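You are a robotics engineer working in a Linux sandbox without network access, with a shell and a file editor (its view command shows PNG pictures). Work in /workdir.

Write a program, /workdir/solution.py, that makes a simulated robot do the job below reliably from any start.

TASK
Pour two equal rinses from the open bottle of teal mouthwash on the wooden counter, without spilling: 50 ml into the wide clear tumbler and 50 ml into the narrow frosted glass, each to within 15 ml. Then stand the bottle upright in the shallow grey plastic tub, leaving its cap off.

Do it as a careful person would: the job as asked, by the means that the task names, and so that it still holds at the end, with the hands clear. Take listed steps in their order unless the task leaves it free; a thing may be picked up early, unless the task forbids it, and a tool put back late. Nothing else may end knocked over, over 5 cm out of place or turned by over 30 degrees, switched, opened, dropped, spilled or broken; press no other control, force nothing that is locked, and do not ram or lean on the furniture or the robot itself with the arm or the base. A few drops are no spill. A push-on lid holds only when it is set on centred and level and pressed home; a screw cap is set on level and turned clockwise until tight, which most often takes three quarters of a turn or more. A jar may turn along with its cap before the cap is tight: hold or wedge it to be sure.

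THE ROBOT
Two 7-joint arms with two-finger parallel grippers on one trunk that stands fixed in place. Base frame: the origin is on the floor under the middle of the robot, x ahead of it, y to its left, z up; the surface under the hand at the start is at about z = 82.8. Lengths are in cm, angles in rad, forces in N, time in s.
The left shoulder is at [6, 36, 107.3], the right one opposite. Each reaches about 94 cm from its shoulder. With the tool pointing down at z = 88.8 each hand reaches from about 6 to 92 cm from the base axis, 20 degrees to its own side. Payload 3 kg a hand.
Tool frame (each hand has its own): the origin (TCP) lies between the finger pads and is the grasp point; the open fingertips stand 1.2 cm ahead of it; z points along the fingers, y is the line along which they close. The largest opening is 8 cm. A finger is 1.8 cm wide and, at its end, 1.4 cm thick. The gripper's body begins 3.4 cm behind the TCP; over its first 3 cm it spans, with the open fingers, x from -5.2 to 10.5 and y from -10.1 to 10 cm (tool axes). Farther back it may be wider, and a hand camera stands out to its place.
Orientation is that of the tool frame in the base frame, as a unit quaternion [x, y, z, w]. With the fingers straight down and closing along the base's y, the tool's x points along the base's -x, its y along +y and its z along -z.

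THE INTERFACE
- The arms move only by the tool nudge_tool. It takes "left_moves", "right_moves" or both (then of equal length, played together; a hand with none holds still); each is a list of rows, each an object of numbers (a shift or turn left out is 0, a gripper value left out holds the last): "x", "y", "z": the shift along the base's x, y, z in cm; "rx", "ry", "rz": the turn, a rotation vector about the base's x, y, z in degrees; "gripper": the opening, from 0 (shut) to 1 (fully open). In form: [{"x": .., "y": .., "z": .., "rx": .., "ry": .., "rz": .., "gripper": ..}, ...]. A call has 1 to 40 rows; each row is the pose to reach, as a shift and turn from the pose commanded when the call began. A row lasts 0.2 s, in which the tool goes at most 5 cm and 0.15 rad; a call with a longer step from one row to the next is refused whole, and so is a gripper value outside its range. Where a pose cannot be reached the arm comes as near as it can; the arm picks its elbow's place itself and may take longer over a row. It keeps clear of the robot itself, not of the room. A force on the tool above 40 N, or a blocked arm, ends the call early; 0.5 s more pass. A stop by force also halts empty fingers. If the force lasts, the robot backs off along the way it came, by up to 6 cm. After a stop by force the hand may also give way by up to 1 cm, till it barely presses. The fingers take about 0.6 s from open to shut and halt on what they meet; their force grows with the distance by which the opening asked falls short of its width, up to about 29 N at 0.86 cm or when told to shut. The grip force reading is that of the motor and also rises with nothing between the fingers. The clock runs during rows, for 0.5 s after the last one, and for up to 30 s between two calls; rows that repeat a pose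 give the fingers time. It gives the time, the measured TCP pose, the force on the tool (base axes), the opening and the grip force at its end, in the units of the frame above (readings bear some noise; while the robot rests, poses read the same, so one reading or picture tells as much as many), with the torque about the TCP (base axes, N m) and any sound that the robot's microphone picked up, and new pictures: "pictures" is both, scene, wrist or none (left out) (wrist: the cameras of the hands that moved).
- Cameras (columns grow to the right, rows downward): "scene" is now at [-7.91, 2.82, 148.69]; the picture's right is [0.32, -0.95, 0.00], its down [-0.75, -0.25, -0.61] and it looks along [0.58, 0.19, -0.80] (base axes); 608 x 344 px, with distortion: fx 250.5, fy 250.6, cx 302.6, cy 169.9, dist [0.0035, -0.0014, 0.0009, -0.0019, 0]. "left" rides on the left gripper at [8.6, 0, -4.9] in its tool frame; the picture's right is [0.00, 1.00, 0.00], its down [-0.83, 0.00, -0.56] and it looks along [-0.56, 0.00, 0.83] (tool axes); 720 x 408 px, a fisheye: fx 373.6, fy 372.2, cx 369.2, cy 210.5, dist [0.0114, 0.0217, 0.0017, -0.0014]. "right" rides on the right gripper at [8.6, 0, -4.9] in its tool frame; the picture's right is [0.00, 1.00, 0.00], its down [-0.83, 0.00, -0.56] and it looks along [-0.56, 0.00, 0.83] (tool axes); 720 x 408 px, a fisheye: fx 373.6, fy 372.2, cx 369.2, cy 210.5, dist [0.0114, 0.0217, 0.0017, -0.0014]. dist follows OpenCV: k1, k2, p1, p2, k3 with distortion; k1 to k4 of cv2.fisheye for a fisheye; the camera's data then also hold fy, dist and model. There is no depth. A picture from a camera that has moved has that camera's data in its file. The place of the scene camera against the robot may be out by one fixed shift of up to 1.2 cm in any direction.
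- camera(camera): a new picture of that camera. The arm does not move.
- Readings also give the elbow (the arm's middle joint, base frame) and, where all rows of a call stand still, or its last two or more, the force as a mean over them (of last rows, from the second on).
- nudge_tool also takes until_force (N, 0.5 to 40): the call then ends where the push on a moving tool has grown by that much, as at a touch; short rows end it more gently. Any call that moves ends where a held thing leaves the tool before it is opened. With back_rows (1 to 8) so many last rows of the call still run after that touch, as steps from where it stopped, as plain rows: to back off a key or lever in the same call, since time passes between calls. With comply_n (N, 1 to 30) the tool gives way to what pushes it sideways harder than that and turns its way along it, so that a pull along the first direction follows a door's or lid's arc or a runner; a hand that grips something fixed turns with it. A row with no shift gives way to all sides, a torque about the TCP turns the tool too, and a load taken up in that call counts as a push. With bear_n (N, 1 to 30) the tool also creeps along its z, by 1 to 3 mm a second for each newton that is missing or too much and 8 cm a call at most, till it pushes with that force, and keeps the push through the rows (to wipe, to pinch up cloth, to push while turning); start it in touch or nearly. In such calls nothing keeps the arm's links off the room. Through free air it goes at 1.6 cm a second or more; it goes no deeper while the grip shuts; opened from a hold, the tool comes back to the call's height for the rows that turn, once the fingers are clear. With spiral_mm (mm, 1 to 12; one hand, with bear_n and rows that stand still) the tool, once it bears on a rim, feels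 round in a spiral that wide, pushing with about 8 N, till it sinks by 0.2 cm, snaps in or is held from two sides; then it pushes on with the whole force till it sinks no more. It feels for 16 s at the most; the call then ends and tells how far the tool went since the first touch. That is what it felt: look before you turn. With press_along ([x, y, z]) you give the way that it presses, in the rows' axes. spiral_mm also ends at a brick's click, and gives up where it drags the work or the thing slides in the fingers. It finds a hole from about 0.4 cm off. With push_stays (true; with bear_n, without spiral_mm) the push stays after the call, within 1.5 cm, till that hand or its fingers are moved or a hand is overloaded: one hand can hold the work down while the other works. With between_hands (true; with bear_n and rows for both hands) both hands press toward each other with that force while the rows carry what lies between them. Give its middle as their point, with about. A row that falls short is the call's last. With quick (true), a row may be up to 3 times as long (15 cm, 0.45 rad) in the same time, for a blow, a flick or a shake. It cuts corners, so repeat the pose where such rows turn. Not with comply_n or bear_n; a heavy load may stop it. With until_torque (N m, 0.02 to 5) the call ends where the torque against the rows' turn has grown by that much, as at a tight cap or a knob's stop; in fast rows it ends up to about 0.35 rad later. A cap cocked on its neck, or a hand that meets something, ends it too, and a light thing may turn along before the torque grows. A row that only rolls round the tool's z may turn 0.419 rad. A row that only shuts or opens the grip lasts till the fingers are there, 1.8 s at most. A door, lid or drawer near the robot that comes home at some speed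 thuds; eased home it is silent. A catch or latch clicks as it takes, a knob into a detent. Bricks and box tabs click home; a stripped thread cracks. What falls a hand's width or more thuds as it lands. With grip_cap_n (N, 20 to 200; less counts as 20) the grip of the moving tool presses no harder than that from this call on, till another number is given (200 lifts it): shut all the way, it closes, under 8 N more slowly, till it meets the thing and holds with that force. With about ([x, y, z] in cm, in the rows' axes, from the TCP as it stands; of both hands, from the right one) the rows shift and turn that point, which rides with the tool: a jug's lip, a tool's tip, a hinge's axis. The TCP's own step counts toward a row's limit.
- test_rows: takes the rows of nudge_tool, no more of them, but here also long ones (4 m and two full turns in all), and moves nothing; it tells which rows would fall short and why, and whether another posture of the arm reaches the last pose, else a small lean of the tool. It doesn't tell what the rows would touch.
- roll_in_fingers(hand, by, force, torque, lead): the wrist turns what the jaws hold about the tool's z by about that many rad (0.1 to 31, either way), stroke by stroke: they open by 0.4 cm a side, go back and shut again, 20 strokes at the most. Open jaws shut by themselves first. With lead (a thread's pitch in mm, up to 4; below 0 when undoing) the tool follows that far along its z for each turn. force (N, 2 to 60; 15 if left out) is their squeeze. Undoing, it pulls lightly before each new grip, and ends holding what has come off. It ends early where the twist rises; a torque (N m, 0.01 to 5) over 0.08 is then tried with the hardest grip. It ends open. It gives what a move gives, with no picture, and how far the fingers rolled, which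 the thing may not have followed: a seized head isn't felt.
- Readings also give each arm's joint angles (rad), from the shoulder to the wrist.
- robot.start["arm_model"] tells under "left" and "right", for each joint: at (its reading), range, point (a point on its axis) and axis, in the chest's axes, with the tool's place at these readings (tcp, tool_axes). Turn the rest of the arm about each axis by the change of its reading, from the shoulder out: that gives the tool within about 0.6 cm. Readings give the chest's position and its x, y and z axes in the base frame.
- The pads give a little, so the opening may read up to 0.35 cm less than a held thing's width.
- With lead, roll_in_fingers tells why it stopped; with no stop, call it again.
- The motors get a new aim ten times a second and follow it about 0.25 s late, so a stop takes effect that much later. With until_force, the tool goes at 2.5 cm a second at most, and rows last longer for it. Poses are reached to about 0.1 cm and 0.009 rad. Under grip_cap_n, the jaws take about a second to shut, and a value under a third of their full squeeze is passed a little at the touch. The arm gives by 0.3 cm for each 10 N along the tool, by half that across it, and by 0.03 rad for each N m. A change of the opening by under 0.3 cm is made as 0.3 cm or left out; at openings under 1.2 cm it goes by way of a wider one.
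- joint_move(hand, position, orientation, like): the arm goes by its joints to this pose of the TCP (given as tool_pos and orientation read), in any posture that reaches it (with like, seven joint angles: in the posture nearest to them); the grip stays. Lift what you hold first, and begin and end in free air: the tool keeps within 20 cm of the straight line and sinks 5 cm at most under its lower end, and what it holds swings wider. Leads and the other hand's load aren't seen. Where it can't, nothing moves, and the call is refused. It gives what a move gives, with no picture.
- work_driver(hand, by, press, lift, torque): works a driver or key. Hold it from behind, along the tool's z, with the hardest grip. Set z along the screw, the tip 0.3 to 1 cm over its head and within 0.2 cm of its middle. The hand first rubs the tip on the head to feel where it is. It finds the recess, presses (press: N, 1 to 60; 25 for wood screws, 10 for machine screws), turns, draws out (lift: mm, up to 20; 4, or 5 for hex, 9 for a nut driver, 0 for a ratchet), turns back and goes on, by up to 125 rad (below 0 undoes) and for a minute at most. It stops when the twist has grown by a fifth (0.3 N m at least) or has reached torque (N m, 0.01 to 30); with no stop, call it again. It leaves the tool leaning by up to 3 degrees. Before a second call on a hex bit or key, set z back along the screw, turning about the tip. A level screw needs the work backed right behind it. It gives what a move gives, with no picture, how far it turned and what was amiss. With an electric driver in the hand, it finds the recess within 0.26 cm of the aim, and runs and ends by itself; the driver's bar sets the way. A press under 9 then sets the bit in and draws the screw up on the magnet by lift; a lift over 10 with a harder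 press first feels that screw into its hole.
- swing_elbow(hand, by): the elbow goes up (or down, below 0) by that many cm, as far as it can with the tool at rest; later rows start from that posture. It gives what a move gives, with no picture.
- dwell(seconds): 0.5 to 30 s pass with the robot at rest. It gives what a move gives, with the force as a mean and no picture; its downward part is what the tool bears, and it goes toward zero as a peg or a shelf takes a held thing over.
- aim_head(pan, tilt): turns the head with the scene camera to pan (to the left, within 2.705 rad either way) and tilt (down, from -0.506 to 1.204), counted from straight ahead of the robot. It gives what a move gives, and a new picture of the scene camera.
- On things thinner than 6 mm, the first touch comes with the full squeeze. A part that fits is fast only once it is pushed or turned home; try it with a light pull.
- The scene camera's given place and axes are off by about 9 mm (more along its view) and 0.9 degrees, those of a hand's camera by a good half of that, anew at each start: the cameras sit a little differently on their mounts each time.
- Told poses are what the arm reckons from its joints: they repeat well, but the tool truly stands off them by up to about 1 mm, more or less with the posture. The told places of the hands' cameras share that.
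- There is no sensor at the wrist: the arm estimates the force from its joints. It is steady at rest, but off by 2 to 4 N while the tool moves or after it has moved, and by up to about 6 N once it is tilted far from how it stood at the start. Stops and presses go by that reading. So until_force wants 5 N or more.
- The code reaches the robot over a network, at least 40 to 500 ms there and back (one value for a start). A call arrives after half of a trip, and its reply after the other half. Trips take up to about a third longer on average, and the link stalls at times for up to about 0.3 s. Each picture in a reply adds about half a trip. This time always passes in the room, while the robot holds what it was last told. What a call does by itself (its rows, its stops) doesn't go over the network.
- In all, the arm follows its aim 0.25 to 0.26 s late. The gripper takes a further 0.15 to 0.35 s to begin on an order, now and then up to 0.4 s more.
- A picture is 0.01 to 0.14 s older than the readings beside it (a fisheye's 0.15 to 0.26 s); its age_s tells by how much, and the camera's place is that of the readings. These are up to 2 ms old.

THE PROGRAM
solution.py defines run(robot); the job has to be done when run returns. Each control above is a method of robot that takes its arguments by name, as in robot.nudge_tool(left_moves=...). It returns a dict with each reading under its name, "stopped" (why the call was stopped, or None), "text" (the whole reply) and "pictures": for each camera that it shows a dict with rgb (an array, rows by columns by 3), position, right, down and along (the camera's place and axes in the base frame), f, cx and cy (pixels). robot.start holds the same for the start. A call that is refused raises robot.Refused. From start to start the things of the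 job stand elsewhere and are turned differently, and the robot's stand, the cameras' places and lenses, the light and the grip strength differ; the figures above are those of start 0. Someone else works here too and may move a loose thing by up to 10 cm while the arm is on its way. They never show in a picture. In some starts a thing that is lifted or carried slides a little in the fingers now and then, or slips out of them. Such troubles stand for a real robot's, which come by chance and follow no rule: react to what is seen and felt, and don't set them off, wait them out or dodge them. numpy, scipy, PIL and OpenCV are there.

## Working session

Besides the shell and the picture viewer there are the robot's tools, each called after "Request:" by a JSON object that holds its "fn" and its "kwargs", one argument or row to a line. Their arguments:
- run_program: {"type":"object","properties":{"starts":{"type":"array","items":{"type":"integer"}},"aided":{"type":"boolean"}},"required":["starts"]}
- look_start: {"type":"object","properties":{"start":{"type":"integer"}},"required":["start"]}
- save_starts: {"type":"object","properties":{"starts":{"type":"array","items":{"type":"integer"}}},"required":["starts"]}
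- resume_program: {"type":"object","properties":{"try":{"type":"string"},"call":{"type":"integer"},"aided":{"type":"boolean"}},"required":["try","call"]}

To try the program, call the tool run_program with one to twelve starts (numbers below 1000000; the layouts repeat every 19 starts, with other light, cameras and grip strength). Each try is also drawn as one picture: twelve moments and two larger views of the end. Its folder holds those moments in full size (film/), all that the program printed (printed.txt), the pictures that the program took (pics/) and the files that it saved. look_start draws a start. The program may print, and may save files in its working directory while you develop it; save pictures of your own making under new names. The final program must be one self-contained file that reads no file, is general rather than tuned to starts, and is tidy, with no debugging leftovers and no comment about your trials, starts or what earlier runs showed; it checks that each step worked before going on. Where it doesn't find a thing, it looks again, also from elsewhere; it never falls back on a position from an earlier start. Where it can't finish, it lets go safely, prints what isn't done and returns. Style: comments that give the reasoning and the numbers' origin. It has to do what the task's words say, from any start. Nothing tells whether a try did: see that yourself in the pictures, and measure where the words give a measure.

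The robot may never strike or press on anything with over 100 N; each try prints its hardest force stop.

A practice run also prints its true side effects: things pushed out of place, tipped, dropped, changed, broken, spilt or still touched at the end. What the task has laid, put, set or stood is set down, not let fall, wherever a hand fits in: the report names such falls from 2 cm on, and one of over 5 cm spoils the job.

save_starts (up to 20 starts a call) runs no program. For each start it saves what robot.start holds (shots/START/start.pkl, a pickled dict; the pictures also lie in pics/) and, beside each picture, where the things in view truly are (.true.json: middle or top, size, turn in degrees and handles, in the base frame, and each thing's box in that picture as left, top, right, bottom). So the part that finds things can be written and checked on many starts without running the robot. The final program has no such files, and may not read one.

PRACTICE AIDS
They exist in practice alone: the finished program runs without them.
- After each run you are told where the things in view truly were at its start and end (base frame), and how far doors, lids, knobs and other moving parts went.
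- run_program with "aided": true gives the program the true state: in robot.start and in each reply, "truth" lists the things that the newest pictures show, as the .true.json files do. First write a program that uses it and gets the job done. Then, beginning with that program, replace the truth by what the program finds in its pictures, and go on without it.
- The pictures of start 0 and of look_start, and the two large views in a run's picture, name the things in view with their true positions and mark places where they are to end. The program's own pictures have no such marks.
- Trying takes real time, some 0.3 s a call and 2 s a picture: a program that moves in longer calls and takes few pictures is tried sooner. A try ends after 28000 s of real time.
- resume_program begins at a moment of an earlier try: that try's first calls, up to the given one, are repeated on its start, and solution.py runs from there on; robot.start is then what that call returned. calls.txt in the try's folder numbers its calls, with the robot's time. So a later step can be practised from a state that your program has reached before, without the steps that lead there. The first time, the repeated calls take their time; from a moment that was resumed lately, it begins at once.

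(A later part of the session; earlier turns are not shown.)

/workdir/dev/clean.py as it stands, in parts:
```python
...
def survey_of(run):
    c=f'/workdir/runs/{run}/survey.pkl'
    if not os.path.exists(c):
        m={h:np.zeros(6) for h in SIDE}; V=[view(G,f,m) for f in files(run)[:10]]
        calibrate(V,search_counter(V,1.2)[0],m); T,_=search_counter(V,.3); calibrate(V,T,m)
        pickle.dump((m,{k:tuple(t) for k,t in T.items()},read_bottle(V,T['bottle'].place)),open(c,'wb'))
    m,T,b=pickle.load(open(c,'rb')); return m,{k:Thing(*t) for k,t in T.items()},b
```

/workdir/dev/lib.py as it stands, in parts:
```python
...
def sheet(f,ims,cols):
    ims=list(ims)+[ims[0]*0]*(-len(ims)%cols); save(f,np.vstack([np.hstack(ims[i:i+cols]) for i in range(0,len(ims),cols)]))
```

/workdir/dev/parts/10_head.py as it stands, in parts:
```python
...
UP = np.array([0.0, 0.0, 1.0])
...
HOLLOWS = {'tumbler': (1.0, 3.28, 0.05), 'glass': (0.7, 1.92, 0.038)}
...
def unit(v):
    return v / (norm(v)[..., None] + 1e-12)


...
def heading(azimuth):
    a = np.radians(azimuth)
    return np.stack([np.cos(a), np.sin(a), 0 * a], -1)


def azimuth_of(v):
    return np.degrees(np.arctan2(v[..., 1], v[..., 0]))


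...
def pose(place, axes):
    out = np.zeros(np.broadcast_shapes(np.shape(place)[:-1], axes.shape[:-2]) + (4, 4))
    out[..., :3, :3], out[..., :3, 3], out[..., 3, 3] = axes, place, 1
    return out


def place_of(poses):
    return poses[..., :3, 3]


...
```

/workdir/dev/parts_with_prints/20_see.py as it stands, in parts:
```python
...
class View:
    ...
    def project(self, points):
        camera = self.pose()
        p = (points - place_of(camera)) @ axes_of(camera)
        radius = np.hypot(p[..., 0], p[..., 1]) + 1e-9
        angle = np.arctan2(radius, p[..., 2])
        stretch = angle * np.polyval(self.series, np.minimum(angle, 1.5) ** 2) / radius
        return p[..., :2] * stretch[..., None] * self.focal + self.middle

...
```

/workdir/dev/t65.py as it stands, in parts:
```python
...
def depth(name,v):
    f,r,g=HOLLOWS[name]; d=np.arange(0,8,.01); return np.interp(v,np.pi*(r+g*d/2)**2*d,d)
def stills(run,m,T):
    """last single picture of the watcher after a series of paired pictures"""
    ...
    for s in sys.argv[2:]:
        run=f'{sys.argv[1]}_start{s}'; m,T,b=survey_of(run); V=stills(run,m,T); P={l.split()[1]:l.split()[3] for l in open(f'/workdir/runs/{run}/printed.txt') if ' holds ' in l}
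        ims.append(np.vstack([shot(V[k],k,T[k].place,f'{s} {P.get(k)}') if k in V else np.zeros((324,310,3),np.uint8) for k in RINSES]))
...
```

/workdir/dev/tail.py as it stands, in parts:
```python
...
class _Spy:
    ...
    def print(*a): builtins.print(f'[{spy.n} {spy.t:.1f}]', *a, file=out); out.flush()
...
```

View /tmp/m.png

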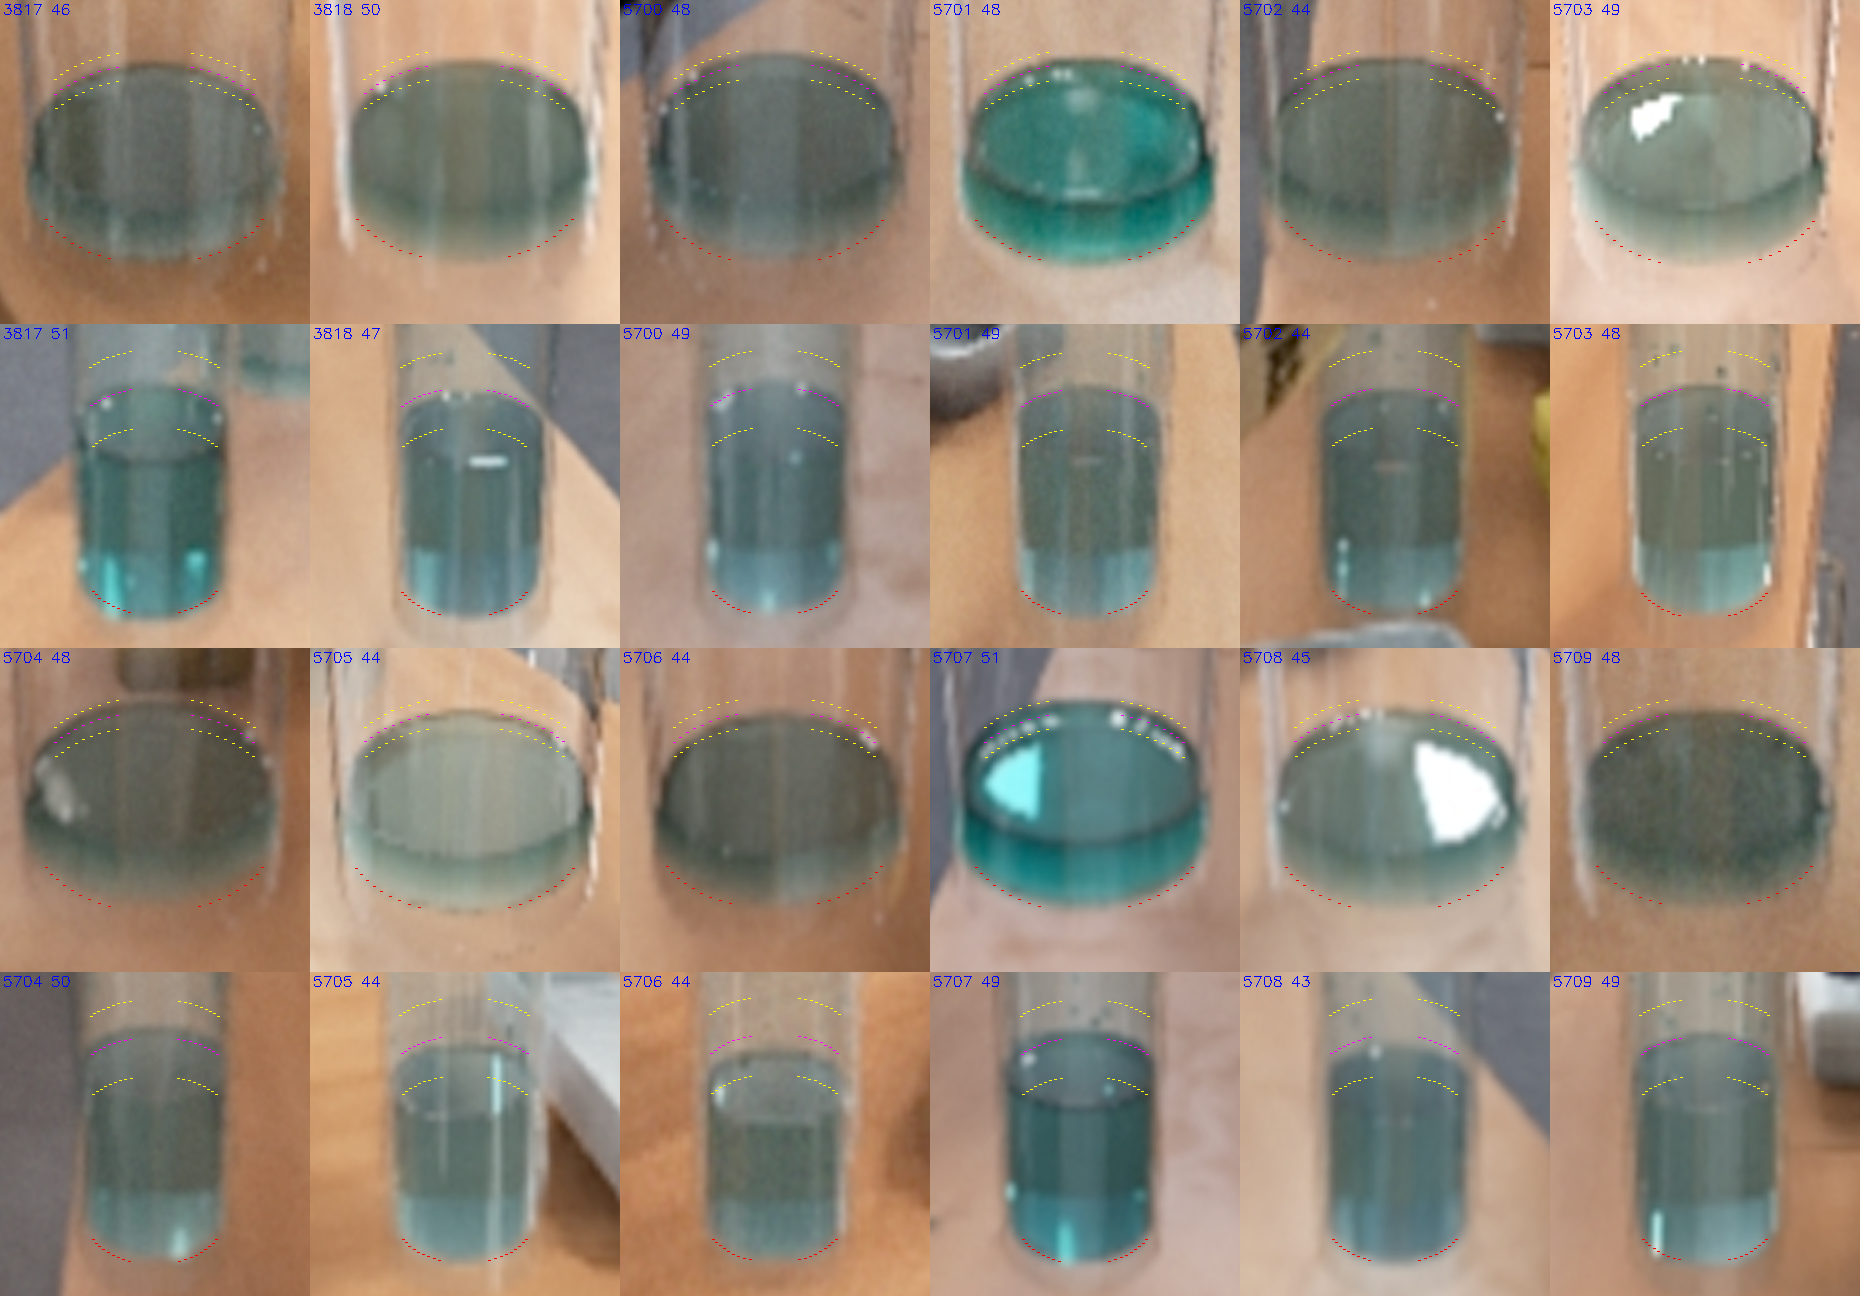

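```bash
cd /workdir/dev; cat clean.py
```

```text
# helpers for runs of the clean build (no calls.pkl)
from data import *
from lib import *
import os
G=parts(); globals().update(G)
CAMAX=np.array([[0,1,0],[-.829,0,-.559],[-.559,0,.829]]).T
def files(run): return sorted(f for f in glob.glob(f'/workdir/runs/{run}/pics/*.png') if 'scene' not in f)
def tool_of(v):
    R=Rotation.from_matrix(axes_of(v.told)@CAMAX.T).as_matrix(); return pose(place_of(v.told)-R@CAMERA,R)
def survey_of(run):
    c=f'/workdir/runs/{run}/survey.pkl'
    if not os.path.exists(c):
        m={h:np.zeros(6) for h in SIDE}; V=[view(G,f,m) for f in files(run)[:10]]
        calibrate(V,search_counter(V,1.2)[0],m); T,_=search_counter(V,.3); calibrate(V,T,m)
        pickle.dump((m,{k:tuple(t) for k,t in T.items()},read_bottle(V,T['bottle'].place)),open(c,'wb'))
    m,T,b=pickle.load(open(c,'rb')); return m,{k:Thing(*t) for k,t in T.items()},b
```

```bash
sed -n 420,640p /workdir/solution.py
```

```text
    """The yaw of the standing bottle's wide side and the level in it.  The surface of the
    mouthwash looks dark teal from everywhere, but for where the white collar hides it; the
    walls under it may show the label or mirror the wood, so they count only where they are teal."""
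    evidence = []
    for view in views:
        in_sight = sight(view, 'bottle', Thing(place, 0.0), 1.0)[1] > 0.4
        if in_sight and view.shows(view.project(flask_ring(8.0) + place)).all():
            teal = np.clip((view.tealness - 0.03) / 0.04, -1, 1)
            teal = np.where(view.rgb[..., 1] < 115, teal, np.where(view.wood(), -1, -0.3))
            weight = norm(place_of(view.pose()) - place)
            evidence.append((view, weight, np.maximum(teal, 0).cumsum(1), np.minimum(teal, 0).cumsum(1)))

    def misfit(x):
        yaw, level, shift = x[0], np.clip(x[1], 1, 10), np.r_[np.clip(x[2:], -0.5, 0.5), 0]
        floor = apply(about(2, yaw), flask_ring(1.0, inset=FLASK_WALL)) - UP + place + shift
        surface = floor + level * UP
        return -sum(weight * (view.covered(plus, np.vstack([floor, surface])) + 1.5 * view.covered(minus, surface))
                    for view, weight, plus, minus in evidence)

    rough = min(zip(*grid(range(0, 180, 12), (3, 5, 7, 9), [0], [0])), key=misfit)
    yaw, level = descend(misfit, rough, (6, 1, 0.2, 0.2), 0.03)[:2]
    return yaw, float(np.clip(level, 1, 10))


def shoulder_score(view, bottles, outline, blur):
    """For each of the bottle's poses, what share of this part of SHOULDER lies on an edge."""
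    steps = norm(view.steps(carry(bottles, outline), blur))
    return (steps / (steps + 0.035)).mean(1)


def fit_yaw(view, place):
    """The yaw of a standing bottle that is seen from just above, to 2 degrees."""
    yaws, x, y = grid(range(180), *[np.linspace(-0.2, 0.2, 5)] * 2)
    bottles = pose(place + np.column_stack([x, y, 0 * x]), about(2, yaws))
    return yaws[np.argmax(shoulder_score(view, bottles, SHOULDER, 1.0))]


def displaced(bottle, slides):
    """The bottle's poses after each slide: a shift in its own axes, and a lean about its collar."""
    lean, collar = about(1, slides[..., 3]), COLLAR_HEIGHT * UP
    return bottle @ pose(slides[..., :3] + collar - lean @ collar, lean)


def fit_collar(view, bottle, slide, x_span, y_span, z_span):
    """The slide that puts a held bottle's collar where its camera sees it, sought within the spans
    about the given one, and a score: 0.45 to 1.2 if it is seen."""
    circle = heading(np.arange(-180, 181, 9))
    radii = np.linspace(*RIMS['bottle'][1], 3)

    def score(shifts, blur):
        poses = displaced(bottle, slide + np.pad(np.atleast_2d(shifts), ((0, 0), (0, 1))))
        inner, middle, outer = (norm(view.steps(carry(poses, circle * r + COLLAR_HEIGHT * UP), blur)) for r in radii)
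        # The collar is a plain band between two edges, whether it is lighter or darker than its
        # ground.  A part that the stream hides does not count against it, and up to two thirds
        # of its 40 pieces may lie outside the picture.
        match = np.maximum((inner * outer) ** 0.25 - 0.75 * middle ** 0.5, 0)
        return match.sum(1) / np.maximum((inner * outer > 0).sum(1), 14)

    # The tries lie about 4 pixels apart.  The collar is 5.5 cm from the camera and shrinks as it sinks.
    nearness = spaced(*(1 / (5.5 - np.array(z_span))), 0.005)
    shifts = np.column_stack(grid(spaced(*x_span, 0.06), spaced(*y_span, 0.06), 5.5 - 1 / nearness))
    shift = shifts[np.argmax(np.concatenate([score(some, 2.0) for some in batches(shifts)]) - 0.03 * norm(shifts))]
    shift = descend(lambda s: -score(s, 1.2)[0], shift, (0.03, 0.03, 0.05), 0.005)
    return slide + np.r_[shift, 0], score(shift, 1.2)[0]


def fit_lean(view, bottle, slide):
    """The slide with the lean that a held bottle has, good to about a degree.  The collar tells
    little of that, but the outline of the shoulder, 4 cm ahead of it, moves 3 pixels a degree."""
    changes = np.arange(-22, 16.1, 0.25)
    slides = slide + np.multiply.outer(changes, [0, 0, 0, 1])
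    edge = shoulder_score(view, displaced(bottle, slides), SHOULDER[28:69], 0.8)
    # The mouthwash and the flask's inner wall show like edges; the outline has none 2 to 6 degrees farther out.
    farther_out = np.lib.stride_tricks.sliding_window_view(edge[:-8], 17).max(1)
    return slides[24 + np.argmax(edge[24:] - 0.6 * farther_out - 0.015 * np.abs(changes[24:]))]


class Gauge:
    """Reads how much mouthwash stands in a glass, to about 4 ml, from a camera that stays where it
    took the first picture; the glass held so much then.  What lies behind a glass may look teal
    too, so the level is sought in what has changed since that picture."""

    STEP = 0.02
    HEIGHTS = np.arange(-1.0, 7.0, STEP)        # over the floor of the hollow
    NEAR, FAR = slice(4, 19), slice(27, 42)     # the middle 70 degrees of a ring's two arcs

    def __init__(self, name, place, first, held):
        floor, radius, growth = HOLLOWS[name]
        depths = np.maximum(self.HEIGHTS, 0)
        self.volumes = np.pi * (radius + growth * depths / 2) ** 2 * depths
        # A ring at each height, but for its sides, where the glass's wall bends the sight.
        arc = azimuth_of(place_of(first.pose()) - place) + np.arange(-55, 56, 5)
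        self.rings = (place + np.multiply.outer(floor + self.HEIGHTS, UP)[:, None]
                      + np.multiply.outer(radius + growth * depths, heading(np.r_[arc, arc + 180])))
        # In the tumbler a rinse is only 1.4 cm deep: its near edge is faint and may mislead.
        self.weights = np.repeat((0.6, 1.4) if name == 'tumbler' else (1.0, 1.0), len(arc))
        self.held = held
        self.first = sample(first.tones, first.project(self.rings))
        self.floor_edges = 0

    def read(self, view):
        pixels = view.project(self.rings)
        # Wood turns to teal at the near edge of the floor: that is the zero, whatever the camera's errors.
        blueness = np.median(sample(view.rgb[..., 2] - view.rgb[..., 0], pixels[:, self.NEAR]), 1)
        self.floor_edges += ndimage.gaussian_filter1d(blueness, 4, order=1)
        zero = self.HEIGHTS[np.argmax(self.floor_edges * (np.abs(self.HEIGHTS) < 0.6))]
        # A surface that was just poured on reads 0.08 cm higher than it settles.
        volumes = np.interp(self.HEIGHTS - zero - 0.08, self.HEIGHTS, self.volumes)

        # Far arcs that have turned teal are under the level, and those that still show wood are over
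        # it.  Shadows only make wood more orange.  Before a grey ground a still surface tells nothing.
        tones = sample(view.tones, pixels)
        hue, gain = (t[:, self.FAR] @ [-1, 0.5, 0.5] for t in (tones, tones - self.first))
        under = (gain > 0.1).mean(1) - ((gain < 0.05) & (hue < -0.12)).mean(1)
        evidence = np.cumsum(under * (volumes > self.held)) * self.STEP
        if evidence.max() < 0.1:
            return self.held

        # The surface is the ring across which the loss of red falls off most steeply, all round.
        # A dark ground has less red to lose, so the ground's own edges are taken off.
        red, red_before = (t @ [1, -0.3, -0.3] for t in (tones, self.first))
        loss = 1 - np.exp(-np.maximum(red_before - red, 0))
        falls, ground = (-ndimage.gaussian_filter(a, (4, 1), order=(1, 0)) / self.STEP for a in (loss, red_before))
        falls = np.sign(falls) * np.sqrt(np.maximum(np.abs(falls) - np.abs(ground), 0))
        edge = (falls * self.weights).mean(1) * (volumes > self.held)
        best = np.argmax(edge + 0.3 * evidence)
        # A surface scores 0.3 to 0.8, a stream with drops on the wall about 0.1.
        return float(volumes[best]) if edge[best] > 0.15 else self.held


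# ---------------------------------------------------------------------------- the room

class Room:
    """What the arms keep clear of: counter, wall, basin, the things of the job and all else."""

    # The basin's height and the tap's, measured in pictures from the side.  Nothing that stands
    # farther than BACK from the wall is taller than the basin; the tap is 20 cm into the basin.
    BASIN, TALL, BACK = 8.3, 22.0, 19.0

    def __init__(self, views, things):
        self.things = things
        self.sheet = sheet = Sheet((20, -75), (115, 70), 0.5)
        woods = [view.wood().astype(np.float32) for view in views]

        def wood_behind(height):
            pixels = [view.project(sheet.at(TOP + height)) for view in views]
            return sum((sample(w, p) > 0.5) & v.shows(p) for v, w, p in zip(views, woods, pixels)) >= 2

        # Nothing stands at a point through which two views see the wood.
        empty = np.array([wood_behind(height) for height in np.arange(self.TALL)])
        x, y = np.moveaxis(sheet.xy, -1, 0)
        rows = x[empty[0][:, np.abs(y[0] + 7) < 18].mean(1) > 0.4, 0]
        if len(rows) < 40:
            raise Unfinished('the counter was not recognised')
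        self.front, self.wall = rows[0], rows[-1] - 0.5
        self.basin = y[0, empty[0][(x[:, 0] > self.front + 8) & (x[:, 0] < self.wall - 3)].mean(0) > 0.4][0] - 0.2

        height = np.where(empty.any(0), empty.argmax(0), self.TALL)
        height = np.where(x < self.wall - self.BACK, np.minimum(height, self.BASIN), height)
        # The basin and the things have better models, and glare hides the wood at the front.
        height[(x < self.front + 10) | (x > self.wall - 2) | (y < self.basin + 3)] = 0
        for name, thing in things.items():
            height[gap_to(name, thing, sheet.at(TOP)) < 3] = 0
        height[(x > self.wall - self.BACK) & (y < self.basin - 20)] = self.TALL
        height = ndimage.maximum_filter(ndimage.grey_opening(height, 3), 3)[::2, ::2]
        self.clutter = ndimage.distance_transform_edt(height[..., None] <= np.arange(40) - 0.5 * (np.arange(40) > 0))

    def gap(self, points, skip=()):
        """Distance of each point from the nearest obstacle, but for those named in skip."""
        x, y, z = points[..., 0], points[..., 1], points[..., 2] - TOP
        cells = np.stack([x - self.sheet.low[0], y - self.sheet.low[1], z])
        # The basin begins 4.5 cm behind the counter's edge; its corners are rounded by 1.5 cm.
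        beside_basin = corner(self.front + 6 - x, y - self.basin + 1.5) - 1.5
        gaps = [self.wall - x, corner(beside_basin, z - self.BASIN),
                ndimage.map_coordinates(self.clutter, cells, order=1, mode='nearest') - 0.3]
        if 'counter' not in skip:
            gaps.append(z)
        gaps += [gap_to(name, thing, points) for name, thing in self.things.items() if name not in skip]
        return np.min(gaps, 0)

    def free_spots(self):
        """Places on bare wood where the bottle can stand in any yaw, with 3 cm to spare."""
        x, y = grid(np.arange(self.front + 12, self.wall - 10, 4), np.arange(self.basin + 8, COUNTER[1][1] - 15, 4))
        spots = np.column_stack([x, y, np.full_like(x, TOP)])
        return spots[self.gap(spots, ('counter', 'bottle')) > 7]


# ---------------------------------------------------------------------------- hand and arm

CAMERA = np.array([8.6, 0.0, -4.9])     # in the tool frame; it looks 34 degrees off the fingers
DOWN = tool_axes(0.0, 90.0)
DOUBTFUL = 0.01                         # the ease of a pose that the arm may or may not reach


def hand_balls(opening):
    """Balls (x, y, z, radius) that fill the hand, in the tool frame: from the robot's
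    description and from pictures that the one hand's camera took of the other."""
    balls = [(0, 0, -13.5, 4.8), (0, 0, -18, 5.0), (0, 0, -25, 5.2), (6.3, 0, -8.3, 1.6), (9.2, 0, -7.2, 1.7)]
    for s in (-1, 1):
        finger = s * (opening / 2 + 0.7)
        balls += [(x, finger, z, 0.72) for x in (-0.3, 0.3) for z in (0.5, -0.6)] + [(0, finger + s * 0.8, -2.3, 1.3)]
        balls += [(-4, s * 0.7, z, 1.4) for z in (-5.4, -7.4)]
        balls += [(x, s * y, z, 0.8) for x, z in ((9.3, -5.6), (10.3, -7.2), (8.2, -6.4)) for y in (0.5, 1.5)]
    for z, radius, count in ((-4.95, 1.5, 13), (-6.4, 2.1, 9), (-8.3, 2.7, 7)):
        balls += [(0, y, z, radius) for y in np.linspace(radius - 10.2, 10.2 - radius, count)]
    return np.array(balls)


def held_balls(grip):
    """Points on the bottle as balls in the tool frame.  grip is the tool's pose in the bottle's frame."""
    heights = np.r_[np.linspace(0, 9.6, 8), 10.4, 11.4, 12.4, 14.6]
    points = np.vstack([flask_ring(h, 12) for h in heights] + [heading(np.arange(0, 360, 45)) * 1.66 + 12.8 * UP])
    return np.column_stack([carry(np.linalg.inv(grip), points), np.zeros(len(points))])


def placed(balls, tools):
    centres = carry(tools, balls[:, :3])
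    return np.concatenate([centres, np.broadcast_to(balls[:, 3:], centres.shape[:-1] + (1,))], -1)


def posture(hand, tools):
```

```bash
cd /workdir/dev; cat > t80.py <<'E'
# enlarged tumbler with far AND near arcs for 35/50/65: t80.py RUN name starts...
from t65 import *
def big(v,name,p,label,ppc=90):
    cam=place_of(v.pose()); away=unit((p-cam)*[1,1,0]); side=np.cross(away,UP); w=4.3; top=5.2
    U,W=np.meshgrid(np.arange(-w,w,1/ppc),np.arange(top,top-7,-1/ppc))
    im=cv2.remap(v.rgb.astype(np.uint8),*np.moveaxis(v.project(p+U[...,None]*side+W[...,None]*UP).astype(np.float32),-1,0),cv2.INTER_CUBIC)
    im=(255*(im/255.)**.7).astype(np.uint8); f,r,g=HOLLOWS[name]
    for ml,c,az in[(0,(255,0,0),180)]+[(m,c,a) for a in (0,180) for m,c in((35,(255,255,0)),(50,(255,0,255)),(65,(255,255,0)))]:
        dd=depth(name,ml); Q=p+heading(azimuth_of(away)+az+np.r_[-80:81:10])*(r+g*dd)+(f+dd)*UP; k=((p-cam)@away)/((Q-cam)@away); X=cam+(Q-cam)*k[:,None]-p
        for a,b in zip(X@side,X[:,2]): cv2.circle(im,(int((a+w)*ppc),int((top-b)*ppc)),2,c,-1)
    cv2.putText(im,label,(2,20),0,.7,(0,0,255),2); return im
ims=[]
for s in sys.argv[3:]:
    run=f'{sys.argv[1]}_start{s}'; m,T,b=survey_of(run); V=stills(run,m,T); k=sys.argv[2]
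    ims.append(big(V[k],k,T[k].place,s)); print(s,T[k].place.round(2),'level',b)
sheet('/tmp/m.png',ims,2)
E
python t80.py 022 tumbler 5704 5707 5700 5701; ls /workdir/runs/022_start5707 /workdir/runs/022_start5707/film
```

```text
5704 [75.95  0.68 82.8 ] level (np.float64(69.83002695340433), 7.106025931645708)
5707 [50.69 20.28 82.8 ] level (np.float64(7.753243473448739), 7.341412914446684)
5700 [50.21 22.3  82.8 ] level (np.float64(-2.7381157500112145), 7.561866943646319)
5701 [60.76  7.45 82.8 ] level (np.float64(-5.537420887167796), 6.986548674521052)
/workdir/runs/022_start5707:
calls.txt
film
film.png
pics
printed.txt
solution.py
survey.pkl

/workdir/runs/022_start5707/film:
00_0s.png
01_12s.png
02_51s.png
03_63s.png
04_83s.png
05_96s.png
06_114s.png
07_129s.png
08_154s.png
09_171s.png
10_204s.png
11_227s.png
```

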